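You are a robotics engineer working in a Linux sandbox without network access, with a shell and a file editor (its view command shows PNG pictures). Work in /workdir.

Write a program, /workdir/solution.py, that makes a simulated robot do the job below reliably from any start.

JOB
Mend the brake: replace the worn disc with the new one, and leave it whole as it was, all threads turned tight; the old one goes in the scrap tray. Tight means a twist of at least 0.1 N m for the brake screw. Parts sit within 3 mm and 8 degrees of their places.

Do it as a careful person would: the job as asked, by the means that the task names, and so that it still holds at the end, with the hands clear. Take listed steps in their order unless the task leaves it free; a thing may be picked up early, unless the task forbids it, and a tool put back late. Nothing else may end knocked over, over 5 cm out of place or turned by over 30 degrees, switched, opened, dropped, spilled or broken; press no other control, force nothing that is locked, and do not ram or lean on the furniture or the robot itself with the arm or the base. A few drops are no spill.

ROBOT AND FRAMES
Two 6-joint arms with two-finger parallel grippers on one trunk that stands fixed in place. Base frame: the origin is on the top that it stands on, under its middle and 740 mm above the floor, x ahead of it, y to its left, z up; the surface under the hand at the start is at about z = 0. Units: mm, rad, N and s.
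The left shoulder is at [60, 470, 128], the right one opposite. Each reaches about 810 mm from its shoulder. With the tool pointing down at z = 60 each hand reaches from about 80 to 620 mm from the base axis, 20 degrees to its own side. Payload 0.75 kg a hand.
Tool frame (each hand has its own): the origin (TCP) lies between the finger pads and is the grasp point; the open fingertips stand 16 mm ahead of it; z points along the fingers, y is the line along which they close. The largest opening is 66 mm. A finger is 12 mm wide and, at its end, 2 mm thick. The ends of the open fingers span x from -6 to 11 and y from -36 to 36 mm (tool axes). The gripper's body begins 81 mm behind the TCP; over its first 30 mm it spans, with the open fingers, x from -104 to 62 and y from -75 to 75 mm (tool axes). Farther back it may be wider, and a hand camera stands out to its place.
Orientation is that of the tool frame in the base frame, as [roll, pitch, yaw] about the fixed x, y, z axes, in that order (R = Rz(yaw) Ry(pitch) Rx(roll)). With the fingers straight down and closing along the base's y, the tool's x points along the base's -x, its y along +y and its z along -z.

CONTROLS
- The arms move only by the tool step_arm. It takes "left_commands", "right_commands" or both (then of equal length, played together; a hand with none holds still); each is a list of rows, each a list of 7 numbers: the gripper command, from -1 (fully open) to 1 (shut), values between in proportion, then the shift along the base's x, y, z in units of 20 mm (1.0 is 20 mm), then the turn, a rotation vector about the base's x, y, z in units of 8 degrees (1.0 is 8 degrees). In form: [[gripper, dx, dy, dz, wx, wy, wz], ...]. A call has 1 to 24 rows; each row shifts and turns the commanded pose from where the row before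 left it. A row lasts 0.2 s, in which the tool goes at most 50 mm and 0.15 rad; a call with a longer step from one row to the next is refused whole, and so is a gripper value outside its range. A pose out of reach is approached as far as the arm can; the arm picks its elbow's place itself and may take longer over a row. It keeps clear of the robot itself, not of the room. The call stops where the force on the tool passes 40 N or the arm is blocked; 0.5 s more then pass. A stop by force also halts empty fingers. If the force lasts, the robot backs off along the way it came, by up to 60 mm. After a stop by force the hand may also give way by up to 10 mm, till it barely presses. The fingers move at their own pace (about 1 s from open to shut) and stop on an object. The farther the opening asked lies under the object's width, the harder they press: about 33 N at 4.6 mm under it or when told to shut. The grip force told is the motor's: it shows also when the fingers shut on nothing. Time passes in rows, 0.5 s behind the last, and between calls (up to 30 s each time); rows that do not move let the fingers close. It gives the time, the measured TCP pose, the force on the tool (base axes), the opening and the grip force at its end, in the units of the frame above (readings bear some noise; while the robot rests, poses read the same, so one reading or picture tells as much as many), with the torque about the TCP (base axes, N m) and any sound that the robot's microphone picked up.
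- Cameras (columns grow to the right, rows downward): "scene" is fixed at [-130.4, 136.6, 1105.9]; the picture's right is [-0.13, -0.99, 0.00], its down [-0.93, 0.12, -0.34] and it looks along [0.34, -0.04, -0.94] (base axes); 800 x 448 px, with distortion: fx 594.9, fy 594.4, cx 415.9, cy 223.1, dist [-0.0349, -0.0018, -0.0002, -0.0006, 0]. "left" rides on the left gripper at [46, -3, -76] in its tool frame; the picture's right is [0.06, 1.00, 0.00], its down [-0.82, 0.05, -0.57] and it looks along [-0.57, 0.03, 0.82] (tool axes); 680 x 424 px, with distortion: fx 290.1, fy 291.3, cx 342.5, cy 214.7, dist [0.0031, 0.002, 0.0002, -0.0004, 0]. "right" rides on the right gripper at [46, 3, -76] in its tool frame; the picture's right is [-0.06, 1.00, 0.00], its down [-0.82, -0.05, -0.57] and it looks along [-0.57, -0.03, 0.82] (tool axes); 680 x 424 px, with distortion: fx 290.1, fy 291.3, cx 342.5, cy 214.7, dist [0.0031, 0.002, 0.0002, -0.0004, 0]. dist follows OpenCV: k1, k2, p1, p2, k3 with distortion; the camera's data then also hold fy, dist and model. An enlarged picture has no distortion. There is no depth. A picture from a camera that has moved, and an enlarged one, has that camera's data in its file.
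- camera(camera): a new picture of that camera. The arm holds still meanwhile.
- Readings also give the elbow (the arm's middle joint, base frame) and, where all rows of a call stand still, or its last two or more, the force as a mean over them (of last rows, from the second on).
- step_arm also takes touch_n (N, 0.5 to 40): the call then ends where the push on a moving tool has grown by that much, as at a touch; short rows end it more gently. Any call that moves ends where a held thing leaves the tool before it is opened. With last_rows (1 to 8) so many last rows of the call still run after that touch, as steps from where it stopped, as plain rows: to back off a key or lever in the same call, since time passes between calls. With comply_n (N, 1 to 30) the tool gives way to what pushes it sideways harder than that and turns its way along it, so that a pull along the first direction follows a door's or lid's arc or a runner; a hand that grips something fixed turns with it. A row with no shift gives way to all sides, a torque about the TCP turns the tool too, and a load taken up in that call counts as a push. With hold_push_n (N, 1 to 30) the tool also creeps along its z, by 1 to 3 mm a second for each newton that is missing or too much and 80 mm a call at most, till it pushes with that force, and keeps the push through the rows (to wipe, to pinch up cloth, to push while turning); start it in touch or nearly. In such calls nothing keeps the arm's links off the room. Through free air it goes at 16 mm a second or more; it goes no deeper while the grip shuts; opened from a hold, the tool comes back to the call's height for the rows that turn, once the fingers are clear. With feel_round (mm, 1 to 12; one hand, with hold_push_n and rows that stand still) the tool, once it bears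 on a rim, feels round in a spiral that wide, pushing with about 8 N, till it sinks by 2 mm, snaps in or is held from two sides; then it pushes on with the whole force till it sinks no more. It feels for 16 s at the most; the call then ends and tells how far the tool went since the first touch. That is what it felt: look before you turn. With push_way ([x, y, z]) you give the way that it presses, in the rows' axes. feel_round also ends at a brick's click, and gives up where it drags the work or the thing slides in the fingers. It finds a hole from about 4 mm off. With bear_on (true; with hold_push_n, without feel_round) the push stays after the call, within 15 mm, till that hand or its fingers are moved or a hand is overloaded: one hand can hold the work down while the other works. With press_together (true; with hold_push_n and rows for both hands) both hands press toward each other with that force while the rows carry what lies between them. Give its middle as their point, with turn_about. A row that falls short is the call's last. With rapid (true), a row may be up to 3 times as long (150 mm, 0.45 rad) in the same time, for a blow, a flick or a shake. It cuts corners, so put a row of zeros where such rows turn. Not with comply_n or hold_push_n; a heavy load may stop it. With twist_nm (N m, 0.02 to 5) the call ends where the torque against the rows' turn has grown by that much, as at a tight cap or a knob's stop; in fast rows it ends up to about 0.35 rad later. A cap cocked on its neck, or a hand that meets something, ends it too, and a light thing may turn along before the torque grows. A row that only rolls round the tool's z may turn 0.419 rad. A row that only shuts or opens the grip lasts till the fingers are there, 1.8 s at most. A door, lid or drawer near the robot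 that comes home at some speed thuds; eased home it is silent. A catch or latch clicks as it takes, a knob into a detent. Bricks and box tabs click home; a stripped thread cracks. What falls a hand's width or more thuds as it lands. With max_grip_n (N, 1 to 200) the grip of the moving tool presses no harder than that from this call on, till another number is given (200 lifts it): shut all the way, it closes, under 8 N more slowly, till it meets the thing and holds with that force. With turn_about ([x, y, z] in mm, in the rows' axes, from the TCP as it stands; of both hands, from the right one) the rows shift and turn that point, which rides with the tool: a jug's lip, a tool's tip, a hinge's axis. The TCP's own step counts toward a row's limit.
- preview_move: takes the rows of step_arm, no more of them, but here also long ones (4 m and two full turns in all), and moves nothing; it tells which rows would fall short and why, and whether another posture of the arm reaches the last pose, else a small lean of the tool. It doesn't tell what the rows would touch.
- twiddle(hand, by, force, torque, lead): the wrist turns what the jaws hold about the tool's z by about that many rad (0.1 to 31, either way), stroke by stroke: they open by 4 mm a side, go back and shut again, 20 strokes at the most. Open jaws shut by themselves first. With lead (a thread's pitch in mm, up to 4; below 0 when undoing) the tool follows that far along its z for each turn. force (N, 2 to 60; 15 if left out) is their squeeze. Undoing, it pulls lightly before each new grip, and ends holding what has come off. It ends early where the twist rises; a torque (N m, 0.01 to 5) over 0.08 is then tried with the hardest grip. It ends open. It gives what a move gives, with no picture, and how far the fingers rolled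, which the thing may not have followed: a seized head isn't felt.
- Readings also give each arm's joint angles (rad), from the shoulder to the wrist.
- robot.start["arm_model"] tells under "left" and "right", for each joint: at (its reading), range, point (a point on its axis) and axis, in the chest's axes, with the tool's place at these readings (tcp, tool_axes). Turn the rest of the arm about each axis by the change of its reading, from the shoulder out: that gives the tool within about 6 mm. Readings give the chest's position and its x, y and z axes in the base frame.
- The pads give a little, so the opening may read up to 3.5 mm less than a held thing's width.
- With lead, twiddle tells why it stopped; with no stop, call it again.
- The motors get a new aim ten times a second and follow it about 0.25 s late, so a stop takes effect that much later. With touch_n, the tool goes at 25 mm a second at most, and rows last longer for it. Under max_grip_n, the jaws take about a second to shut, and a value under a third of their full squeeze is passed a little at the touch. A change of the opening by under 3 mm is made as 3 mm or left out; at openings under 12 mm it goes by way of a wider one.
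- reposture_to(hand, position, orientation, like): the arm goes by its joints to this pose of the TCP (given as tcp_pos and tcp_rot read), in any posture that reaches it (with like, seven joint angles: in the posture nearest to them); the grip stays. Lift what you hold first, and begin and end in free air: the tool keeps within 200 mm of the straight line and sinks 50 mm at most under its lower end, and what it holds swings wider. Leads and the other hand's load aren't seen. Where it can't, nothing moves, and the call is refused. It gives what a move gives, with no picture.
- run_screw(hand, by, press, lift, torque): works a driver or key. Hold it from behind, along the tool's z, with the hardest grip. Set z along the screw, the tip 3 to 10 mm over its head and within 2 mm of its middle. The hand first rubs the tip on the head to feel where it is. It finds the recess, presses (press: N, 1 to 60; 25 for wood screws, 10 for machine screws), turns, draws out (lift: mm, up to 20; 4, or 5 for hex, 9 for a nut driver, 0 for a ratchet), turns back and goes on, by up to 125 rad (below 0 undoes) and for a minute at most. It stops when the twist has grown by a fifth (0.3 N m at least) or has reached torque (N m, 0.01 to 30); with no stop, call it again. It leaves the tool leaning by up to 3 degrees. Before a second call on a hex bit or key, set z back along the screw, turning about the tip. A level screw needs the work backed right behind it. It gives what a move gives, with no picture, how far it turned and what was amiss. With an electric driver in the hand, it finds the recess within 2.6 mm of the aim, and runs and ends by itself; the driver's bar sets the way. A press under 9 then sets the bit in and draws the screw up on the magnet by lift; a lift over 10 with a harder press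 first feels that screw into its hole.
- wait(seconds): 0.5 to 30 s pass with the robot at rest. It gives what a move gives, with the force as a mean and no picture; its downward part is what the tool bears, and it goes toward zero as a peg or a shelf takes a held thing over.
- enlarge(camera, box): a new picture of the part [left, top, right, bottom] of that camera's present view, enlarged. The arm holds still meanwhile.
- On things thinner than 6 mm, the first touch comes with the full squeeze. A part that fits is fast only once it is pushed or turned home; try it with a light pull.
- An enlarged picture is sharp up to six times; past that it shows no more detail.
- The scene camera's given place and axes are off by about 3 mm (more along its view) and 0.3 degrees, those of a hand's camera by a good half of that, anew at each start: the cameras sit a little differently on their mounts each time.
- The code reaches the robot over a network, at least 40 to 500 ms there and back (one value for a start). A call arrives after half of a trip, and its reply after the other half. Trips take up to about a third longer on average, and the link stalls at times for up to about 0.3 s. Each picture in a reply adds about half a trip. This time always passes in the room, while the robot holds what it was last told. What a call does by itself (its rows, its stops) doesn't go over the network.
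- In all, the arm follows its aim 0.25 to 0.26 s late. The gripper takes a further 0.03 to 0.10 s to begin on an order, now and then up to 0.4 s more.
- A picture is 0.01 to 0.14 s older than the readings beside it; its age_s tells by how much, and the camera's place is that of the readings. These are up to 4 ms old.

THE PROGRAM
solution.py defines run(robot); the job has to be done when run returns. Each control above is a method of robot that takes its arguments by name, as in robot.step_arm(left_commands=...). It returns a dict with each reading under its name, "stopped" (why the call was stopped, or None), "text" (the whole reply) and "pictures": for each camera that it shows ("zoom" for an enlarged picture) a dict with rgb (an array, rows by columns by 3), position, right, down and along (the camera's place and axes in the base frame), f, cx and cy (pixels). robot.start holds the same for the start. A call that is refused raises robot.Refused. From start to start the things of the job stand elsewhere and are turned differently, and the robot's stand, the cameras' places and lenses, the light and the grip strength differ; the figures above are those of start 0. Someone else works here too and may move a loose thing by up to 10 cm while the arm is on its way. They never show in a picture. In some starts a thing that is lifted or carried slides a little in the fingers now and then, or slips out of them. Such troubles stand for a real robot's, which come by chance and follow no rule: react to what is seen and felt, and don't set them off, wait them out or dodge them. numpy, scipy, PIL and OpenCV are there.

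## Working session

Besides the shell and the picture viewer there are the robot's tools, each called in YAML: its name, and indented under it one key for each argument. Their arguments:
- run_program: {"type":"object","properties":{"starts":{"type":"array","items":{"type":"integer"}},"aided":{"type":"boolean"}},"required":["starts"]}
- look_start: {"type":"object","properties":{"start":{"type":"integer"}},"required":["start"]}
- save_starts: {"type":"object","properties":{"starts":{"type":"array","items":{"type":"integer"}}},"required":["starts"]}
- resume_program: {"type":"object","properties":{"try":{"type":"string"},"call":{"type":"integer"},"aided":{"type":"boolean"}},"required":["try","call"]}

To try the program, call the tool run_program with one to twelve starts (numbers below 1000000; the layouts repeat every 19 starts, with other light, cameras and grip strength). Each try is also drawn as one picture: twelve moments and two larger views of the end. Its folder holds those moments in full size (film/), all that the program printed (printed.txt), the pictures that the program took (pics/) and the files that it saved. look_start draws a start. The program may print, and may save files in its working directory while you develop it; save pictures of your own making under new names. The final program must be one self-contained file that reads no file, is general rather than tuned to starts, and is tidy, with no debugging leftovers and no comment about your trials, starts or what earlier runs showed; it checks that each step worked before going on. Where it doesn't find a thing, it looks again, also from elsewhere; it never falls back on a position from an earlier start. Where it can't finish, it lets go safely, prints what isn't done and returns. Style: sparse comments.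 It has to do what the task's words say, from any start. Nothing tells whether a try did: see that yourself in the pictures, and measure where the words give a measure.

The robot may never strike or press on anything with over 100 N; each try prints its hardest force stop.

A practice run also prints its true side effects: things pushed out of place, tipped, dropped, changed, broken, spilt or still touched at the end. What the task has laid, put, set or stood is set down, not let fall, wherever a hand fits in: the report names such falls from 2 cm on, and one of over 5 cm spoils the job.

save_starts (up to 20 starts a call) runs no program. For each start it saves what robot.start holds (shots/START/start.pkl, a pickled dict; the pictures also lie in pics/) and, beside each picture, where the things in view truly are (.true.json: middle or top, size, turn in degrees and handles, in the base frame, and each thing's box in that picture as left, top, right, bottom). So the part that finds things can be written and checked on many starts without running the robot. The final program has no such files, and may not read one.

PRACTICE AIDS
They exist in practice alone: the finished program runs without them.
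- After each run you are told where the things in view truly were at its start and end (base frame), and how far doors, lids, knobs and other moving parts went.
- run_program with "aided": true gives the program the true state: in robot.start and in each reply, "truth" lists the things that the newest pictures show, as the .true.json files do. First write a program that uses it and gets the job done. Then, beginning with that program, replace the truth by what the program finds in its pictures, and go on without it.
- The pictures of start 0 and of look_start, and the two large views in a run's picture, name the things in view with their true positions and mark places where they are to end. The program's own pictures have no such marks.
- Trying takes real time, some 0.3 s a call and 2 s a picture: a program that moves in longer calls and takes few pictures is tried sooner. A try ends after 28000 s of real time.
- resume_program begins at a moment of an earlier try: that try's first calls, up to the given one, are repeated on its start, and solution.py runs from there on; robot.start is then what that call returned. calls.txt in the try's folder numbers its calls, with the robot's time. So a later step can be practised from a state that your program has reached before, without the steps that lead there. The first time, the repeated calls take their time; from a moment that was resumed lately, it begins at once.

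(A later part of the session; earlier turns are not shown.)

```bash
cd /workdir/dev; cat v_core.py arm.py
```

```text
from contextlib import suppress
from itertools import islice

import cv2
import numpy as np
from scipy.spatial import ConvexHull
from scipy.spatial.transform import Rotation

# ---------------------------------------------------------------- geometry

UP = np.array([0.0, 0.0, 1.0])


def pose(p=(0, 0, 0), R=None):
    T = np.eye(4)
    T[:3, 3] = p
    if R is not None:
        T[:3, :3] = R
    return T


def rot(v):
    return Rotation.from_rotvec(v).as_matrix()


def rotvec(R):
    return Rotation.from_matrix(R[:3, :3]).as_rotvec()


def flat(x, y, z, yaw=0.0):
    return pose((x, y, z), rot((0, 0, yaw)))


def inv(T):
    return pose(-T[:3, :3].T @ T[:3, 3], T[:3, :3].T)


def apply(T, X):
    return np.asarray(X, float) @ T[:3, :3].T + T[:3, 3]


def unit(v):
    return v / (np.linalg.norm(v, axis=-1, keepdims=True) + 1e-12)


def wrap(a, period=2 * np.pi):
    return (a + period / 2) % period - period / 2


def raised(T, by):
    return pose(by * UP) @ T


def backed(T, by):
    return T @ pose(-by * UP)


def rolled(T, by):
    return T @ flat(0, 0, 0, by)


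def spun(T, point, by):
    """T turned about the vertical through a point of its own."""
    at = pose(apply(T, point))
    return at @ flat(0, 0, 0, by) @ inv(at) @ T


def facing(T, way):
    """T turned about its own z till its x points along way as nearly as it can."""
    x, y, _ = way @ T[:3, :3]
    return rolled(T, np.arctan2(y, x))


def heading(T):
    return np.arctan2(T[1, 0], T[0, 0])


def lean(T):
    return np.degrees(np.arccos(min(1.0, abs(T[2, 2]))))


# ---------------------------------------------------------------- shapes


def circle(r, z, x=0.0, y=0.0, n=48):
    a = np.arange(n) * 2 * np.pi / n
    return np.c_[x + r * np.cos(a), y + r * np.sin(a), np.full(n, z)]


def oblong(a, b, z):
    return np.array([[a, b, z], [-a, b, z], [-a, -b, z], [a, -b, z]], float)


class Solid:
    """A convex piece: it gives an outline and hides what lies behind it."""

    def __init__(self, name, points, weight=1.0):
        hull = ConvexHull(np.vstack(points))
        self.name, self.weight = name, weight
        self.points = hull.points[hull.vertices]
        self.planes = np.unique(hull.equations.round(5), axis=0)

    def outline(self, eye_T):
        P = apply(eye_T, self.points)
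        if P[:, 2].min() < 3:
            return None
        flat_points = (P[:, :2] / P[:, 2:] * 1000).astype(np.float32)
        order = cv2.convexHull(flat_points, returnPoints=False).ravel()
        return self.points[np.r_[order, order[0]]]

    def hides(self, eye, X, grow):
        a = self.planes[:, :3] @ eye + self.planes[:, 3] - grow
        b = (X - eye) @ self.planes[:, :3].T
        t = -a / np.where(np.abs(b) < 1e-9, 1e-9, b)
        enter = np.where(b < 0, t, 0).max(1)
        leave = np.where(b >= 0, t, 9).min(1)
        return (enter < leave) & (enter < 1 - (2 * max(grow, 0) + 0.3) / np.linalg.norm(X - eye, axis=1))


class Rim:
    """An edge drawn on a body, closed unless told otherwise."""

    def __init__(self, name, points, weight=1.0, closed=True):
        self.name, self.weight = name, weight
        self.points = np.vstack([points, points[:1]]) if closed else np.array(points, float)

    def outline(self, eye_T):
        return self.points if apply(eye_T, self.points)[:, 2].min() > 3 else None


def drum(name, r, z0, z1, x=0.0, bevel=0.0, weight=1.0, n=48):
    return Solid(name, [circle(r - c, z, x, n=n) for c, z in
                        ((0, z0), (0, z1 - bevel), (bevel, z1))], weight)


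def slab(name, a, b, z0, z1, bevel=0.0, weight=1.0):
    return Solid(name, [oblong(a - c, b - c, z) for c, z in
                        ((bevel, z0), (0, z0 + bevel), (0, z1 - bevel), (bevel, z1))], weight)


def rounded(a, b, r, z):
    return np.vstack([circle(r, z, *corner[:2], n=16)[(4 * k + np.arange(5)) % 16]
                      for k, corner in enumerate(oblong(a - r, b - r, z))])


def lozenge(z, less=0.0):
    return np.vstack([circle(25 - less, z, n=64), circle(10 - less, z, 34), circle(10 - less, z, -34)])


# ---------------------------------------------------------------- pictures


class View:
    """A picture with its lens; T is the camera's pose."""

    def __init__(self, pic):
        self.rgb = np.ascontiguousarray(pic["rgb"][..., :3]).astype(np.uint8)
        self.h, self.w = self.rgb.shape[:2]
        self.f = np.array([pic["f"], pic.get("fy", pic["f"])], float)
        self.c = np.array([pic["cx"], pic["cy"]], float)
        self.dist = np.array(pic.get("dist", np.zeros(5)), float)
        axes = np.c_[pic["right"], pic["down"], pic["along"]]
        self.T = pose(pic["position"], Rotation.from_matrix(axes).as_matrix())
        self.tone = cv2.GaussianBlur(np.sqrt(self.rgb.astype(np.float32) * 255 + 800), (0, 0), 0.7)
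        self.blind = np.zeros((self.h, self.w), np.uint8)

    def project(self, P):
        P = np.atleast_2d(P)
        x, y = (P[:, :2] / np.maximum(P[:, 2:], 1e-3)).T
        k1, k2, p1, p2, k3 = self.dist
        r = np.minimum(x * x + y * y, 3.0)
        s = 1 + r * (k1 + r * (k2 + r * k3))
        return np.c_[x * s + 2 * p1 * x * y + p2 * (r + 2 * x * x),
                     y * s + p1 * (r + 2 * y * y) + 2 * p2 * x * y] * self.f + self.c

    def rays(self, uv):
        uv = np.atleast_2d(uv).astype(float)
        P = np.c_[(uv - self.c) / self.f, np.ones(len(uv))]
        for _ in range(5):
            P[:, :2] += (uv - self.project(P)) / self.f
        return P

    def pixels(self, X):
        return self.project(apply(inv(self.T), X))

    def on_level(self, uv, z):
        d = self.rays(uv) @ self.T[:3, :3].T
        return self.T[:3, 3] + d * ((z - self.T[2, 3]) / np.minimum(d[:, 2], -1e-3))[:, None]

    def inside(self, uv, margin=0):
        ok = np.all((uv >= margin) & (uv <= np.array([self.w, self.h]) - 1 - margin), axis=1)
        at = uv[ok].round().astype(int)
        ok[ok] = self.blind[at[:, 1], at[:, 0]] == 0
        return ok

    def sample(self, image, uv):
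        maps = uv.astype(np.float32).reshape(len(uv), -1, 2)
        out = cv2.remap(image, maps, None, cv2.INTER_LINEAR, borderMode=cv2.BORDER_REPLICATE)
        return out.reshape(uv.shape[:-1] + image.shape[2:])


def edge_points(view, T, body, others=(), gap=6.0):
    """Visible points on the edges of a body at pose T in the camera's frame."""
    X, D, owner = [], [], []
    for i, piece in enumerate(body):
        loop = piece.outline(T) if piece.weight else None
        if loop is None:
            continue
        P = apply(T, loop)
        step = np.linalg.norm(np.diff(P[:, :2] / P[:, 2:], axis=0), axis=1) * view.f[0]
        run = np.r_[0, np.cumsum(step)]
        n = int(np.clip(run[-1] / gap, 12, 260))
        at = (np.arange(n) + 0.5) * run[-1] / n
        k = np.searchsorted(run, at) - 1
        d = loop[k + 1] - loop[k]
        X.append(loop[k] + d * ((at - run[k]) / step[k])[:, None])
        D.append(unit(d))
        owner.append(np.full(n, i))
    if not X:
        return np.zeros((0, 3)), np.zeros((0, 2)), np.zeros((0, 2)), np.zeros(0, int)
    X, D, owner = np.vstack(X), np.vstack(D), np.concatenate(owner)
    uv = view.project(apply(T, X))
    keep = view.inside(uv, 4)
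    for To, pieces, grow in [(T, body, -0.15)] + [(To, b, 0.6) for To, b in others]:
        eye, Xo = inv(To)[:3, 3], apply(inv(To) @ T, X)
        for i, piece in enumerate(pieces):
            if isinstance(piece, Solid) and keep.any():
                test = keep & ((owner != i) | (pieces is not body))
                keep[test] = ~piece.hides(eye, Xo[test], grow)
    X, D, owner, uv = X[keep], D[keep], owner[keep], uv[keep]
    t = unit(view.project(apply(T, X + 0.05 * D)) - uv)
    return X, uv, np.c_[t[:, 1], -t[:, 0]], owner


def edge_peaks(view, uv, normal, reach, keep=5):
    """The clearest edges within reach along each normal: their offsets and how clear they are."""
    s = np.arange(-2 * reach - 2, 2 * reach + 3) * 0.5
    along = np.c_[-normal[:, 1], normal[:, 0]]
    line = uv[:, None] + s[None, :, None] * normal[:, None]
    tone = sum(view.sample(view.tone, line + k * along[:, None]) for k in (-1.5, 0, 1.5)) / 3
    change = tone[:, 2:] - tone[:, :-2]
    grey = change.mean(2, keepdims=True)
    g = np.sqrt((grey ** 2).sum(2) + 3 * ((change - grey) ** 2).sum(2))
    a, b, c = g[:, :-2], g[:, 1:-1], g[:, 2:]
    offset = s[2:-2] + 0.25 * (a - c) / np.minimum(a - 2 * b + c, -1e-6)
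    clear = ((b >= a) & (b > c) & (b > 1.8)) * b / (b + 6)
    order = np.argsort(-clear, axis=1)[:, :keep]
    return np.take_along_axis(offset, order, 1), np.take_along_axis(clear, order, 1)


def consensus(J, offset, clear, width, hold, back, reach, draws):
    """The small motion that lays the most points on edges. Random picks of edges give the starts."""
    rng, rows = np.random.default_rng(0), np.arange(len(J))
    places = np.arange(-4 * reach - 8, 4 * reach + 9) / 4
    closeness = clear[:, None] / (1 + ((places[:, None] - offset[:, None]) / width[:, None, None]) ** 2) ** 2
    merit, nearest = closeness.max(2), np.take_along_axis(offset, closeness.argmax(2), 1)

    def solve(J, w, r):
        weighted = np.swapaxes(J * w[..., None], -1, -2)
        return np.linalg.solve(weighted @ J + np.diag(hold), weighted @ r[..., None] + (hold * back)[:, None])[..., 0]

    def best(D, keep):
        at = np.clip((D @ J.T - places[0]) * 4 + 0.5, 0, len(places) - 1).astype(int)
        order = np.argsort(0.5 * ((D - back) ** 2 @ hold) - merit[rows, at].sum(1))[:keep]
        return D[order], at[order]

    point, peak = np.unravel_index(rng.choice(clear.size, (draws, 8), p=(clear / clear.sum()).ravel()), clear.shape)
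    D = np.vstack([np.zeros(6), solve(J[point], 1 / width[point] ** 2, offset[point, peak])])
    for keep in (80, 40, 20, 10, 5, 2):
        D, at = best(D, keep)
        D = solve(J, merit[rows, at] / width ** 2, nearest[rows, at])
    D, at = best(D, 1)
    matched = (np.abs(J @ D[0] - nearest[rows, at[0]]) < width) & (merit[rows, at[0]] > 0)
    return D[0], matched


def fit_pose(views, body, T0, spread, others=(), reaches=(8, 4, 2), pivot=(0, 0, 0)):
    """Refine a body's pose on its edges; others are (pose, body) pairs that may hide it.

    spread: how far (mm, degrees; the body's axes) the pose may lie from T0.
    Gives the pose, the share of edge points that match, and their count.
    """
    T, pivot = T0.copy(), np.array(pivot, float)
    hold = 1 / np.r_[spread[:3], np.radians(spread[3:])] ** 2
    for reach in reaches:
        rows = []
        for view in views:
            into = inv(view.T)
            Tc = into @ T
            X, uv, normal, _ = edge_points(view, Tc, body, [(into @ To, b) for To, b in others])
            if len(X):
                P = apply(Tc, X)
                nf = normal * view.f / P[:, 2:]
                g = np.c_[nf, -(nf * P[:, :2]).sum(1) / P[:, 2]] @ Tc[:3, :3]
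                rows.append((np.c_[g, np.cross(X - pivot, g)], *edge_peaks(view, uv, normal, reach),
                             np.maximum(1.0, 0.3 * view.f[0] / P[:, 2])))
        if not any(row[2].any() for row in rows):
            return T, 0.0, 0
        E = inv(T) @ T0
        d, matched = consensus(*map(np.concatenate, zip(*rows)), hold, np.r_[apply(E, pivot) - pivot, rotvec(E)], reach, 150 * (reach - 2))
        R = rot(d[3:])
        T = T @ pose(d[:3] + pivot - R @ pivot, R)
    return T, matched.mean(), int(matched.sum())


def edge_maps(view, shrink, border):
    """For eight directions, how clearly an edge runs across each place."""
    tone = cv2.resize(view.tone, None, fx=1 / shrink, fy=1 / shrink, interpolation=cv2.INTER_AREA)
    blind = cv2.resize(view.blind, tone.shape[1::-1], interpolation=cv2.INTER_NEAREST) > 0
    gx, gy = cv2.Sobel(tone, cv2.CV_32F, 1, 0) / 8, cv2.Sobel(tone, cv2.CV_32F, 0, 1) / 8
    xx, xy, yy = (gx * gx).sum(2), (gx * gy).sum(2), (gy * gy).sum(2)
    maps = []
    for a in np.arange(8) * np.pi / 8:
        power = xx * np.cos(a) ** 2 + xy * np.sin(2 * a) + yy * np.sin(a) ** 2
        clear = (power / (xx + yy + 1e-3)) ** 3 * power / (power + 40)
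        clear[blind] = 0.15
        maps.append(np.pad(cv2.GaussianBlur(clear.astype(np.float32), (0, 0), 0.7), border, constant_values=0.15))
    return maps


def search_pose(view, body, guesses, others, reach, pivot, keep=4):
    """The likeliest poses of a body within reach (mm) of one of the guesses."""
    into = inv(view.T)
    centre = apply(into @ guesses[0], pivot)
    scale = view.f[0] / max(centre[2], 20)
    shrink = max(1.0, scale / 1.1)
    n = int(min(80, reach * scale / shrink + 2))
    maps, found = edge_maps(view, shrink, n + 1), []
    rest = [(into @ To, b) for To, b in others]
    for guess in guesses:
        for depth in np.arange(-(reach // 14), reach // 14 + 1) * 9:
            T = pose(unit(centre) * depth) @ into @ guess
            _, uv, normal, owner = edge_points(view, T, body, rest, 2.5 * shrink)
            weights = np.array([piece.weight for piece in body])[owner]
            bins = (np.arctan2(normal[:, 1], normal[:, 0]) * 8 / np.pi).round().astype(int) % 8
            score = np.zeros((2 * n + 1, 2 * n + 1), np.float32)
            for (u, v), k, w in zip(((uv + 0.5) / shrink).astype(int) + 1, bins, weights):
                score += w * maps[k][v:v + 2 * n + 1, u:u + 2 * n + 1]
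            for _ in range(2):
                _, best, _, at = cv2.minMaxLoc(score)
                shift = np.r_[(np.array(at) - n) * shrink / view.f * apply(T, pivot)[2], 0]
                found.append((best / (weights.sum() + 10), view.T @ pose(shift) @ T))
                cv2.circle(score, at, 4, 0, -1)
    return [T for _, T in sorted(found, key=lambda f: -f[0])[:keep]]


def locate(view, body, guesses, spread, others=(), reach=0, pivot=(0, 0, 0)):
    """Search for a body near the guesses and fit it."""
    px = view.f[0] / max(apply(inv(view.T) @ guesses[0], pivot)[2], 20)
    steps = [int(np.clip(4 * px, 7, 24)), int(np.clip(2 * px, 4, 10)), 4, 2]
    starts = guesses[:1] + search_pose(view, body, guesses, others, reach, pivot) if reach else guesses
    return best_fit(fit_pose([view], body, T, spread, others, steps, pivot) for T in starts)


def best_fit(fits):
    return max(fits, key=lambda fit: fit[1] * fit[2] ** 0.4)


def silhouette(view, T, body):
    T, mask = inv(view.T) @ T, np.zeros((view.h, view.w), np.uint8)
    for piece in body:
        loop = piece.outline(T) if isinstance(piece, Solid) else None
        if loop is not None:
            uv = np.clip(view.project(apply(T, loop)), -4000, 4000)
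            cv2.fillConvexPoly(mask, (uv * 16).round().astype(np.int32), 1, shift=4)
    return mask


def colour_mask(view, kind):
    r, g, b = cv2.GaussianBlur(view.rgb, (0, 0), 0.7).astype(np.float32).transpose(2, 0, 1) + 4
    mask = {"green": lambda: (g > 1.35 * r) & (g > 1.12 * b) & (g > 20),
            "red": lambda: (r > 2.1 * g) & (r > 2.1 * b) & (r > 35),
            "blue": lambda: (b > 1.3 * g) & (b > 1.7 * r) & (b > 35),
< truncated lines 374-450 >
...int + inset * way - R @ (-1.8 if tilt >= 0 else 8.55, 0, TIP), R)


def tip_of(T):
    return apply(T, FINGERTIPS)


def finger_points(width, heights):
    """Points on the fingers' skin at some distances from their tips."""
    s = np.array(heights, float)[:, None]
    u, v = np.array([[0, .25, .5, .75, 1, 1, 1, .75, .5, .25, 0, 0], [0, 0, 0, 0, 0, .5, 1, 1, 1, 1, 1, .5]])
    x = (-1.8 - 0.33 * s) * (1 - u) + (8.55 + 0.2 * s) * u
    one = np.stack([x, width / 2 + np.minimum(1.65 + 0.45 * s, 32) * v, TIP - s + 0 * u], -1).reshape(-1, 3)
    return np.vstack([one, one * (1, -1, 1)])


BODY_POINTS = np.array([(x, y, z) for x in np.linspace(-104, 62, 9) for y in np.linspace(-75, 75, 9) for z in (-81, -111)])


def finger_edges(width):
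    line = np.array([[-10.4, 2.5, -9], [-1.8, 0, 16], [8.55, 0, 16], [8.55, 1.65, 16], [13.5, 12.6, -9]])
    return [Rim("finger", (line + (0, width / 2, 0)) * (1, side, 1), closed=False) for side in (1, -1)]


def finger_bulk(width):
    corners = np.array([[-1.9, -0.2, 16.2], [8.7, -0.2, 16.2], [8.7, 1.9, 16.2], [-1.9, 1.9, 16.2],
                        [-20, 3, -45], [21, 3, -45], [21, 30, -45], [-20, 30, -45]])
    root = np.array([[x, y, z] for x in (-20, 22) for y in (3, 32) for z in (-36, -52)])
    return [Solid("finger", [(c + (0, width / 2, 0)) * (1, side, 1)]) for side in (1, -1) for c in (corners, root)]


def line(start, end, pace=35.0, turn=0.13):
    shift, v = end[:3, 3] - start[:3, 3], rotvec(end[:3, :3] @ start[:3, :3].T)
    if np.linalg.norm(shift) < 0.5 and np.linalg.norm(np.cross(v, start[:3, 2])) < 0.005:
        turn = 0.412
    n = int(max(1, np.ceil(np.linalg.norm(shift) / pace), np.ceil(np.linalg.norm(v) / turn)))
    return [pose(start[:3, 3] + shift * k / n, rot(v * k / n) @ start[:3, :3]) for k in range(1, n + 1)]


class Arm(Camera):
    """One arm. Poses given to it are true ones; offset holds what its readings miss."""

    def __init__(self, robot, side):
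        super().__init__(robot, side)
        model = robot.start["arm_model"][side]
        chest = pose(robot.start["chest position"], Rotation.from_matrix(np.transpose(robot.start["chest axes"])).as_matrix())
        self.zero = np.array(model["at"])[JOINTS]
        self.limits = np.array(model["range"])[JOINTS] + (0.01, -0.01)
        self.limits[0] = SWING
        self.points = apply(chest, np.array(model["point"])[JOINTS])
        self.axes = unit(np.array(model["axis"])[JOINTS]) @ chest[:3, :3].T
        self.home = chest @ pose(model["tcp"], Rotation.from_matrix(np.transpose(model["tool_axes"])).as_matrix())
        self.spin = np.sign(self.axes[5] @ self.home[:3, 2])
        self.offset = np.zeros(6)
        self.droop = DROOP
        self.opening = OPEN
        self.focus = FINGERTIPS
        self.load, self.hold = None, None  # the thing in the hand, and its pose there
        self.take(robot.start)
        self.aim = self.read
        self.rest = hand_pose((280, 0.96 * self.points[0, 1], 310), np.pi)
        self.calibrate()

    def forward(self, q, jacobian=False):
        T, points, axes = np.eye(4), [], []
        for p, a, R in zip(self.points, self.axes, rot(self.axes * (q - self.zero)[:, None])):
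            points.append(apply(T, p))
            axes.append(T[:3, :3] @ a)
            T = T @ pose(p - R @ p, R)
        T = T @ self.home
        if jacobian:
            return T, np.vstack([np.cross(axes, T[:3, 3] - np.array(points)).T, np.transpose(axes)])
        return T

    def command(self, q):
        return self.forward(np.clip(q, *self.limits.T))

    def solve(self, T, q):
        q = np.array(q, float)
        for _ in range(40):
            now, J = self.forward(q, True)
            e = np.r_[T[:3, 3] - now[:3, 3], rotvec(T[:3, :3] @ now[:3, :3].T)]
            if np.abs(e).max() < 1e-5:
                break
            step = np.linalg.lstsq(J, e, rcond=None)[0]
            q += step * min(1.0, 0.4 / np.abs(step).max())
        return q

    def take(self, reply):
        self.reply, s = reply, self.side
        self.read = pose(reply[s + "_tcp_pos"], Rotation.from_euler("xyz", reply[s + "_tcp_rot"]).as_matrix())
        self.q = self.solve(self.read, np.array(reply[s + "_joint angles"])[JOINTS])
        self.width = reply[s + "_grip_width"]
        self.force = np.array(reply.get(s + "_mean force", reply[s + "_ft_force"]))
        self.twist = np.array(reply[s + "_torque"]) @ self.read[:3, 2]
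        self.stopped = reply["stopped"]

    @property
    def true(self):
        return self.forward(self.q + self.offset)

    @property
    def tip(self):
        return tip_of(self.true)

    @property
    def eye(self):
        return self.true @ self.mount

    @property
    def leverage(self):
        """How the working point and the tool's axes move with each joint."""
        T, J = self.forward(self.q + self.offset, True)
        J[:3] += np.cross(J[3:].T, T[:3, :3] @ self.focus).T
        return J

    @property
    def bias(self):
        """How far each joint's command has to lie from where it is to stay."""
        return self.droop + (self.load.weight * self.leverage[2] / STIFFNESS if self.load else 0)

    def correct(self, T):
        self.offset = self.solve(T, self.q + self.offset) - self.q

    def joints_for(self, T):
        return self.solve(T, self.q + self.offset) - self.offset

    def reach(self, T, spare=0.0):
        """Joint readings for a pose, or None where it is too near the arm's limits."""
        x, y, h = T[:3, 3] - WRIST * T[:3, 2] - self.points[1]
        r, azimuth = np.hypot(x, y), np.arctan2(y, x)
        d, swing = np.hypot(r, h), self.axes[0, 2] * azimuth
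        if not (SWING[0] + spare < swing - self.offset[0] < SWING[1] - spare and 150 < d < 592 - 300 * spare):
            return None
        upper = np.arctan2(r, h) - np.arccos((UPPER ** 2 + d * d - FORE ** 2) / (2 * UPPER * d))
        fore = np.arctan2(r, h) + np.arccos((FORE ** 2 + d * d - UPPER ** 2) / (2 * FORE * d))
        R = rot((0, -fore, 0)) @ rot((0, 0, -azimuth)) @ T[:3, :3]
        q = np.array([swing, upper - KINK, fore - upper + KINK, self.spin * np.arctan2(R[1, 2], R[0, 2]),
                      np.arccos(np.clip(R[2, 2], -1, 1)), self.spin * np.arctan2(R[2, 1], -R[2, 0])]) - self.offset
        q[5] = wrap(q[5])
        free = np.all((np.abs(q - self.limits.mean(1)) < np.ptp(self.limits, axis=1) / 2 - 0.07 - spare)[1:])
        return q if free and q[4] > 0.27 + spare else None

    def stance(self, point, focus, roll=0.0, spare=0.01):
        """The most upright pose within reach that brings a point of the tool to a place."""
        def joints(R, focus):
            T = pose(point - R @ focus, R)
            q = self.reach(T, spare)
            return self.reach(rolled(T, 1), spare) if q is None else q

        for tilt in np.radians(np.arange(0, 40, 0.5)):
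            for toward in np.radians(np.arange(0, 360, 10)):
                q = joints(leaning(np.zeros(3), toward, tilt, 0)[:3, :3], focus * UP)
                if q is not None:
                    R = self.forward(np.r_[q[:5], roll * self.spin] + self.offset)[:3, :3]
                    if joints(R, focus) is not None:
                        return pose(point - R @ focus, R)
        raise Failed("a place is out of reach")

    def play(self, aims, **options):
        """Go through commanded poses, in as many rows as they need. False if that was cut short."""
        aims = [P for start, end in zip([self.aim] + aims, aims) for P in line(start, end, 48, 0.145)]
        for first in range(0, len(aims), 24):
            rows, last = [], self.aim
            for aim in aims[first:first + 24]:
                turn = np.degrees(rotvec(aim[:3, :3] @ last[:3, :3].T)) / 8
                row = [1 - 2 * self.opening / OPEN, *(aim[:3, 3] - last[:3, 3]) / 20, *turn]
                rows.append([round(float(x), 6) for x in row])
                last = aim
            self.take(self.robot.step_arm(**{self.side + "_commands": rows}, **options))
            self.aim = self.read if self.stopped else last
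            note(self)  # DEV
            if self.load and (self.width < self.load.narrowest or "left the tool" in (self.stopped or "")):
                lost, self.load = self.load, None
                lost.T = self.true @ self.hold
                raise Failed(f"the {lost.name} slipped out of the hand")
            if self.stopped and not options:
                raise Failed(self.stopped)
            if self.stopped:
                return False
            if "out of reach" in self.reply["text"]:
                self.reposture(self.q + self.bias)
                return False
        return True

    def learn(self, change):
        self.droop = DROOP + np.clip(self.droop + change - DROOP, -0.025, 0.025)

    def move(self, T, pace=35.0):
        q = self.joints_for(T)
        lead = FRICTION_BAND * np.clip((q - self.q) / 0.01, -1, 1) * 0.8
        aims = line(self.aim, self.command(q + self.bias + lead), pace)
        before = self.q
        if self.play(aims + aims[-1:] * (len(aims) > 1)):
            self.learn(np.clip(q - self.q, -0.015, 0.015) * 0.4 * (np.abs(q - before) > 0.03))

    def follow(self, poses):
        """Go through close-set poses, leading each joint across its friction band."""
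        aims, last = [self.aim], self.q + self.offset
        for T in poses:
            q = self.solve(T, last)
            lead = FRICTION_BAND * np.clip((q - last) / 0.004, -1, 1) * 0.7
            aims.append(self.command(q - self.offset + self.bias + lead))
            last = q
        return self.play(aims[1:] + aims[-1:])

    def above(self, T, by):
        """The pose from which sinking leads to T."""
        return self.forward(self.solve(T, self.q + self.offset) + by * np.eye(6)[1] / self.leverage[2, 1])

    def sink(self, by, q=None):
        """Go down (or up) by the shoulder alone; friction keeps the other joints where they are, or at q."""
        lift = np.eye(6)[1] / self.leverage[2, 1]
        start = np.where(lift, self.q, self.q if q is None else q) + self.bias - np.sign(by * lift) * FRICTION_BAND
        return self.play([self.command(start - z * lift) for z in np.r_[np.linspace(0, by, 2 + int(abs(by) / 3)), by]])

    def lower(self, T, step):
        """Sink in steps, which bound the push on whatever is met. True once the hand is down at T."""
        q, stalls = self.q, 0
        while stalls < 2 and (height := -self.miss(T)[0][2]) > 0:
            self.sink(step, q)
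            note(self, "lower", self.miss(T)[0], self.force)  # DEV
            stalls += height + self.miss(T)[0][2] < 1
        return self.miss(T)[0][2] >= 0

    def reposture(self, q):
        """Go by the joints. This also fixes the commanded pose where it is not known."""
        q = np.clip(q, *(self.limits + (0.02, -0.02)).T)
        self.aim = self.forward(q)
        angles = Rotation.from_matrix(self.aim[:3, :3]).as_euler("xyz")
        self.take(self.robot.reposture_to(hand=self.side, position=self.aim[:3, 3].tolist(), orientation=angles.tolist(),
                                          like=np.insert(q, 2, 0).tolist()))

    def route(self, T, level):
        """Poses on the way to T by the joints, with the hand and its load kept above level."""
        load = [apply(self.hold, self.load.corners)] if self.load else []
        points = np.vstack([finger_points(self.opening, [0]), BODY_POINTS, *load])

        def lifted(P):
            return raised(P, max(0, level - apply(P, points)[:, 2].min()))

        first, last = self.joints_for(lifted(self.true)), self.reach(lifted(T), -0.03)
        if last is None:
            raise Failed("a place is out of reach")
        n = int(2 + np.abs(last - first)[:5].max() / 0.12 + abs(last - first)[5] / 0.5)
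        return [(q, lifted(self.forward(q + self.offset))) for q in np.linspace(first, last, n)]

    def travel(self, T, level=135.0, pace=35.0):
        for _ in range(3):
            aims, route = [self.aim], self.route(T, level)
            for q, P in route:
                aims += line(aims[-1], self.command(self.solve(P, q + self.offset) - self.offset + self.bias), pace)
            if self.play(aims[1:] + aims[-1:]) or np.linalg.norm(self.tip - tip_of(route[-1][1])) < 25:
                return self.move(T, pace)
        raise Failed("the arm does not get through")

    def grip(self, opening):
        self.opening = opening
        self.play([self.aim])
        return self.width

    def miss(self, T):
        """How far the working point (mm) and the tool's axes (degrees) are from a pose."""
        now = self.true
        return apply(T, self.focus) - apply(now, self.focus), np.degrees(rotvec(T[:3, :3] @ now[:3, :3].T))

    def settle(self, T, across=0.6, along=1.0, angle=0.8, tries=14):
        """Bring the hand to a pose in free air, leading each joint across its friction band."""
        droop = self.droop
        for n in range(tries):
            d, a = self.miss(T)
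            slack = 1 + max(0, n - tries / 2) / tries * 2
            if np.hypot(*d[:2]) < across * slack and abs(d[2]) < along * slack and np.abs(a).max() < angle * slack:
                note(self, n, d, a)  # DEV
                return True
            scale = 1 / np.r_[across, across, along, np.radians([angle] * 3)]
            J, e = self.leverage * scale[:, None], np.r_[d, np.radians(a)] * scale
            best = None
            for code in range(1, 64):
                used = [j for j in range(6) if code >> j & 1]
                step = np.linalg.lstsq(J[:, used], e, rcond=None)[0]
                cost = np.sum((J[:, used] @ step - e) ** 2) + np.sum((J[:, used] * 0.0015) ** 2)
                if best is None or cost < best[0]:
                    best = cost, used, step
            step = np.zeros(6)
            step[best[1]] = best[2]
            wanted, way = self.q + step, np.sign(step)
            push = self.command(wanted + self.bias + way * FRICTION_BAND)
            before = self.q
            if not self.play([push]) or np.linalg.norm(self.force) > 22:
                break
            short = np.clip(wanted - self.q, -0.012, 0.012)
            stuck = (way != 0) & (np.abs(self.q - before) < 0.001)
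            self.learn(np.where(way != 0, 0.5 * short + stuck * way * 0.001, 0.3 * short))
        note(self, "unsettled", *self.miss(T))  # DEV
        self.droop = (droop + self.droop) / 2
        return False

    def picture(self, around=None, margin=1.15):
        view = super().picture(around, margin)
        view.blind = cv2.dilate(silhouette(view, self.true, finger_bulk(self.width)), np.ones((7, 7)))
        return view

    def calibrate(self):
        """Find where the camera really sits from the outline of the open fingers."""
        T, share, _ = fit_pose([self.lens], finger_edges(self.width), self.read, (4, 4, 4, 0.01, 0.01, 0.01),
                               reaches=(24, 8, 2))
        self.mount = inv(T if share > 0.7 else self.read) @ self.lens.T
```

```bash
cd /workdir/dev; sed -n 368,416p v_core.py; echo ------; sed -n 1,36p arm.py; echo -----; cat note.py dbg.py models.py
```

```text
def colour_mask(view, kind):
    r, g, b = cv2.GaussianBlur(view.rgb, (0, 0), 0.7).astype(np.float32).transpose(2, 0, 1) + 4
    mask = {"green": lambda: (g > 1.35 * r) & (g > 1.12 * b) & (g > 20),
            "red": lambda: (r > 2.1 * g) & (r > 2.1 * b) & (r > 35),
            "blue": lambda: (b > 1.3 * g) & (b > 1.7 * r) & (b > 35),
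            "orange": lambda: (r > 1.31 * g) & (r < 2.1 * g) & (g > 1.12 * b) & (r > 35),
            "dark": lambda: np.maximum(r, b) < 0.55 * np.median(g)}[kind]()
    return (mask & (view.blind == 0)).astype(np.uint8)


def patches(view, kind, z, least, most):
    """Middles and long axes of the patches of a colour whose area at height z lies between two sizes."""
    mask = cv2.morphologyEx(colour_mask(view, kind), cv2.MORPH_CLOSE, np.ones((3, 3)))
    count, labels, stats, _ = cv2.connectedComponentsWithStats(mask)
    for k in range(1, count):
        if stats[k, 4] < 6:
            continue
        rows, columns = np.nonzero(labels == k)
        X = view.on_level(np.c_[columns, rows], z)
        depth = apply(inv(view.T), X)[:, 2]
        area = depth ** 3 / view.f.prod() / (view.T[2, 3] - z)
        if least < area.sum() < most:
            spread = np.cov(X[:, :2].T, aweights=area)
            yield flat(*np.average(X[:, :2], 0, area), 0, 0.5 * np.arctan2(2 * spread[0, 1], spread[0, 0] - spread[1, 1]))


class Camera:
    def __init__(self, robot, side):
        self.robot, self.side = robot, side
        self.lens = View(robot.start["pictures"][side])

    @property
    def eye(self):
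        return self.lens.T

    def picture(self, around=None, margin=1.15):
        """A new picture, enlarged on some points if they are given."""
        if around is None:
            view = View(self.robot.camera(camera=self.side)["pictures"][self.side])
        else:
            size = np.array([self.lens.w, self.lens.h])
            uv = np.clip(self.lens.project(apply(inv(self.eye), around)), 0, size)
            box = size * np.clip((np.ptp(uv, axis=0) / size).max() * margin, 1 / 6, 1.0)
            corner = np.clip((uv.max(0) + uv.min(0) - box) / 2, 0, size - box)
            reply = self.robot.enlarge(camera=self.side, box=[int(x) for x in np.r_[corner, corner + box]])
            view = View(reply["pictures"]["zoom"])
        view.T = self.eye
        return view
------


# ---------------------------------------------------------------- arms

JOINTS = [0, 1, 3, 4, 5, 6]
FRICTION_BAND = np.array([6, 13, 5, 4, 3, 6]) * 1e-3
DROOP = np.array([0, -10, -6, 0, -2, 0]) * 1e-3
STIFFNESS = np.array([80, 220, 220, 20, 40, 10]) * 1e3  # N mm per rad
SWING = (-1.11, 1.334)  # beyond this the shoulder meets the trunk
OPEN = 66.0
TIP, PAD = 17.0, 3.4  # the middle of the pads' ends, along the tool's z and x
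FINGERTIPS = np.array([0, 0, TIP])
UPPER, FORE, WRIST, KINK = 305.94, 300.0, 200.0, 0.1974  # link lengths; the upper arm's bend


class Failed(Exception):
    """A step did not work."""


class Stuck(Failed):
    """A part is still fastened."""


def hand_pose(tip, yaw):
    """The tool pointing down with its fingertips at tip and its camera toward yaw."""
    return flat(*tip, yaw) @ pose(FINGERTIPS, np.diag([1.0, -1.0, -1.0]))


def leaning(point, toward, tilt, inset):
    """A hand that leans toward an azimuth about its closing line, with the camera on the high side
    (tilt > 0) or the low one. The fingers' lowest corner is level with point, inset past it."""
    way = np.array([np.cos(toward), np.sin(toward), 0])
    R = rot(abs(tilt) * np.cross(UP, way)) @ hand_pose((0, 0, 0), toward + np.pi * (tilt >= 0))[:3, :3]
    return pose(point + inset * way - R @ (-1.8 if tilt >= 0 else 8.55, 0, TIP), R)


-----


import pickle, json  # DEV
np.set_printoptions(precision=2, suppress=True, linewidth=170)  # DEV
VERBOSE = [0]; LOG = []; MOVES = open("moves.txt", "w")
def note(arm, *a):
    if not a:
        LOG.append(dict(side=arm.side, t=arm.reply["clock"], aim=arm.solve(arm.aim, arm.q), q=arm.q, F=arm.force, M=np.array(arm.reply[arm.side+"_torque"]), J=arm.forward(arm.q, True)[1], tw=arm.twist, text=arm.reply["text"], w=arm.width, tip=arm.tip))
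        d = LOG[-1]; print(d["side"][0], "%.1f" % d["t"], "c-q", (d["aim"] - d["q"]) * 1000, "q", np.round(d["q"] * 1000, 1), "bias", arm.bias * 1000, "F", d["F"], "tip", d["tip"], "w", d["w"], file=MOVES, flush=True)
        extra = [l for l in arm.reply["text"].split("\n") if not l.startswith(("left_", "right_", "clock", "chest", "left joints allow", "right joints allow", "stops so far"))]
        if extra or arm.stopped:
            print("   !!", arm.reply["clock"], arm.stopped, [l for l in extra if arm.stopped is None or arm.stopped not in l])
    elif VERBOSE[0] or a[0] in ("unsettled", "lower"):
        log("      ", *a)
def show(arm, tag=""):
    print(tag, "t", arm.reply["clock"], "tip", arm.tip, "lean %.1f" % lean(arm.true), "F", arm.force, "tw %.2f" % arm.twist, "w", arm.width, arm.reply[arm.side + "_grasp_force"])
def truth(o, name):
    return [t for t in o["truth"] if t["name"] == name and "centre" in t]


import traceback
STOP = [False]; FIRST = [0]
LOGF = open("log.txt", "w")
def log(*a): print(*a, file=LOGF, flush=True)
def true_screw(S):
    s = [t for t in truth(TRUTH[0], "brake screw") if np.linalg.norm(t["centre"][:2] - S[:2]) < 25] if "truth" in TRUTH[0] else []
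    return (s[0]["centre"], s[0]["yaw"], s[0].get("tilt")) if s else None
TRUTH = [None]
class Spy:
    def __init__(self, robot): self.r = robot; self.start = robot.start; TRUTH[0] = robot.start; self.Refused = robot.Refused
    @property
    def _n(self): return self.r._n
    def __getattr__(self, k):
        f = getattr(self.r, k)
        def g(*a, **kw):
            o = f(*a, **kw)
            if o.get("truth"): TRUTH[0] = o
            return o
        return g

SKIP = ("robot", "reply", "lens", "load", "guesses", "body")
def things_of(job): return {k: v for k, v in job.__dict__.items() if isinstance(v, Thing)}
def save(name, job):
    state = {k: v for k, v in job.__dict__.items() if k not in ("robot", "arms", "scene", "steps") and not isinstance(v, Thing)}
    if state["rack"]: state["rack"] = (job.arms.index(state["rack"][0]),) + state["rack"][1:]
    arms = [({k: v for k, v in a.__dict__.items() if k not in SKIP}, [k for k, v in things_of(job).items() if v is a.load]) for a in job.arms]
    start = {k: v for k, v in job.robot.start.items()}
    pickle.dump((state, arms, {k: (v.T, getattr(v, "seated", None)) for k, v in things_of(job).items()}, start), open(name + ".pkl", "wb"))
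    print("saved", name, "at", job.robot._n - 1 + BASE[0], "t", max(a.reply["clock"] for a in job.arms))
    log("saved", name, "at", job.robot._n - 1 + BASE[0], "t", max(a.reply["clock"] for a in job.arms))
BASE = [0]
def load(robot, path, call=0):
    state, arms, things, start = pickle.load(open("/workdir/runs/" + path + ".pkl", "rb")); BASE[0] = call
    now = robot.start; robot = Spy(robot); robot.start = start
    job = Job(robot); job.__dict__.update(state)
    if job.rack: job.rack = (job.arms[job.rack[0]],) + job.rack[1:]
    for k, T in things.items():
        getattr(job, k).T = T[0] if isinstance(T, tuple) else T
        if isinstance(T, tuple) and isinstance(getattr(job, k), Part): job.seat(getattr(job, k), T[1])
    for a, (d, held) in zip(job.arms, arms):
        d.pop('bias', 0); a.__dict__.update(d); a.reply = now; a.load = getattr(job, held[0]) if held else None
        if a.side + "_tcp_pos" in now: a.take(now)
    return job


# ---------------------------------------------------------------- things

PITCH = 34.0  # from the shaft to each screw
HEAD_TOP, THREAD = 103.0, 4.0
FRAME = [slab("base", 60, 50, 0, 14, 1), slab("body", 30, 30, 14, 66, 2, 0), slab("top", 46, 31, 66, 76, 1),
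         Rim("face", oblong(59, 49, 14.05)), Rim("face", oblong(45, 30, 76.05))]
PLATE = [Solid("plate", [lozenge(84), lozenge(92)])]
HOUSING = [Solid("flange", [lozenge(92), lozenge(98.5), lozenge(99, .5)]), drum("boss", 19, 99, 112, bevel=1),
           Rim("face", circle(18, 112.05)), Rim("hole", circle(5.45, 112.05)), *(drum("head", 5.3, 99, 105, x, 1, 0.0) for x in (PITCH, -PITCH))]
COVER = PLATE + HOUSING
HEAD = [drum("head", 5.3, 99, 103, bevel=1.1), Rim("top", circle(4.2, 103.05))]
STUDS = [drum("shaft", 4, 84, 104, bevel=0.8), Rim("end", circle(3.2, 104.05)),
         *(drum("post", 5.5, 76, 92, x, 0.8) for x in (PITCH, -PITCH)), *(Rim("top", circle(r, 92.05, x)) for x in (PITCH, -PITCH) for r in (3.9, 4.65))]
HUB = [Solid("hub", [oblong(7, 7, 76), oblong(7, 7, 83.2), oblong(6.2, 6.2, 84)], 0), Rim("top", oblong(6.2, 6.2, 84.05))]
LINING = [drum("disc", 23, 76, 84), Rim("core", circle(14, 84.05))]
WHOLE = FRAME + LINING + COVER
DISC = [drum("disc", 23, -4, 4), Rim("core", circle(14, 4.05)), Rim("hole", oblong(7.4, 7.4, 4.05))]
TRAY = [Solid("tray", [rounded(65, 54.6, 7.8, z) for z in (0, 26.4)]),
        Rim("brim", rounded(65, 54.6, 7.8, 26.45)), Rim("inside", rounded(62.7, 52.3, 5.7, 26.45))]


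def squarish(r, z, power=2.7):
    points = circle(1, 0, n=40)
    return points * r / (np.abs(points) ** power).sum(1, keepdims=True) ** (1 / power) + z * UP


# The driver's frame: the origin at its tip, z toward its handle, x up as it lies.
DRIVER = [Solid("shaft", [circle(r, z, n=24) for z, r in ((0, 0.7), (3, 2.5), (6, 3), (103, 3))]),
          Solid("collar", [squarish(r, z) for z, r in ((101.8, 7), (104, 10.6), (107, 12), (111, 12.1), (117, 11.1))]),
          Solid("waist", [squarish(10.9, z) for z in (112, 130)], 0),
          Solid("grip", [squarish(r, z) for z, r in ((126.1, 11.8), (136, 13.5), (146, 14.75), (156, 15), (187, 15.1),
                                                     (195, 14.6), (199, 13.3), (202, 8.2), (203.6, 4))]),
          Rim("band", squarish(11.9, 126)), Rim("band", squarish(15.2, 186.8))]


def driver_guesses(view):
    """Poses in which the handle's blue collar, dark grip and blue end all fall on their colours."""
    blue, dark = colour_mask(view, "blue"), colour_mask(view, "dark")
    marks = [(z, blue) for z in (108, 114, 120, 191, 195, 199)] + [(z, dark & ~blue) for z in range(134, 184, 8)]
    for patch in patches(view, "blue", 30, 80, 2200):
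        for at in (114, 195):
            poses = [flat(*patch[:2, 3], 24, yaw) @ pose((at, 0, 0), np.c_[UP, (0, 1, 0), (-1, 0, 0)])
                     for yaw in np.radians(np.arange(0, 360, 3))]
            uv = view.pixels(np.vstack([apply(T, [(6, 0, z) for z, _ in marks]) for T in poses]))
            hits = [mask[round(v), round(u)] if seen else 0.4
                    for (u, v), seen, (_, mask) in zip(uv, view.inside(uv), marks * len(poses))]
            score = np.reshape(hits, (len(poses), -1)).mean(1)
            best = np.argmax(sum(np.roll(score, k) for k in range(-4, 5)))
            if score[best] > 0.6:
                yield poses[best]


class Thing:
    """Something to be found and handled; T is its pose as last seen."""

    def __init__(self, name, body, pivot, heights, spread, turns, guesses, least=0.6, narrowest=0.0, weight=0.0):
        self.name, self.body, self.pivot, self.heights, self.spread = name, body, np.array(pivot, float), heights, spread
        self.turns, self.guesses, self.least, self.narrowest, self.weight = turns, guesses, least, narrowest, weight
        points = np.vstack([piece.points for piece in body])
        low, high = points.min(0), points.max(0)
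        self.corners = np.array([np.where([k & 1, k & 2, k & 4], high, low) for k in range(8)])
        self.T, self.seated = None, False

    @property
    def middle(self):
        return apply(self.T, self.pivot)

    def off(self, T, point):
        return np.linalg.norm(apply(T, self.pivot) - point)

    def settled(self, T, eye):
        """T shifted along the line of sight to a height at which the thing can lie."""
        at = apply(T, self.pivot)
        return pose((at - eye) * (np.clip(at[2], *self.heights) - at[2]) / (at[2] - eye[2])) @ T

    def fit(self, view, guesses, reach, others=(), turns=(0,), doubt=1.0, least=None):
        """The thing's pose near one of the guesses, or None where the picture doesn't bear it out."""
        T, share, count = best_fit(locate(view, self.body, [spun(guess, self.pivot, turn) for turn in np.radians(turns)],
                                          np.multiply(self.spread, doubt), others, reach, self.pivot) for guess in guesses)
        log("  fit", self.name, "%.2f %d" % (share, count), apply(T, self.pivot), apply(T, self.pivot) - apply(guesses[0], self.pivot), np.degrees(rotvec(inv(guesses[0]) @ T)))  # DEV
        return T if share > (least or self.least) and count > 20 else None


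class Part(Thing):
    """A flat part, gripped across its middle. In its own frame, its underside is at foot and the fingertips go to level.
    Its last snug mm onto the motor are a close fit."""

    def __init__(self, name, body, foot, level, span, snug, weight, ways, tilts, sides, turns, guesses):
        super().__init__(name, body, (0, 0, foot + 4), (4, 15), (8, 8, 6, 6, 6, 6), turns, guesses, 0.6, span - 10, weight)
        self.foot, self.span, self.snug = foot, span, snug
        self.grips = []
        for toward, awkward in ways:
            for tilt in tilts:
                H = leaning(level * UP, np.radians(toward), np.radians(tilt), 5.2 - abs(tilt) / 12)
                for side in sides:
                    axis = pose(level * UP) @ flat(0, 0, 0, np.radians(toward))
                    swung = axis @ pose(R=rot((np.radians(side), 0, 0))) @ inv(axis) @ H
                    self.grips.append((awkward + (tilt / 28) ** 2 - min(tilt, 0) / 30 + (side / 5) ** 2, raised(swung, 0.25 * abs(side))))
        self.grips.sort(key=lambda grip: grip[0])


def by_colour(kind, z, least, most, up=0.0):
    return lambda view: (raised(T, up) for T in patches(view, kind, z, least, most))


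def block(T, top, a=0.0, b=0.0, r=0.0, x=0.0, y=0.0):
    """A rounded box that stands on the table, for keeping clear of things."""
    return (*apply(T, (x, y, 0))[:2], heading(T), a, b, r, top)


def gaps(points, blocks):
    """Distance of points (..., 3) from the nearest block."""
    x, y, yaw, a, b, r, top = np.array(blocks).T
    dx, dy = points[..., :1] - x, points[..., 1:2] - y
    u, v = np.abs(dx * np.cos(yaw) + dy * np.sin(yaw)) - a, np.abs(dy * np.cos(yaw) - dx * np.sin(yaw)) - b
    side = np.hypot(np.maximum(u, 0), np.maximum(v, 0)) + np.minimum(np.maximum(u, v), 0) - r
    over = points[..., 2:] - top
    return (np.hypot(np.maximum(side, 0), np.maximum(over, 0)) + np.minimum(np.maximum(side, over), 0)).min(-1)
```

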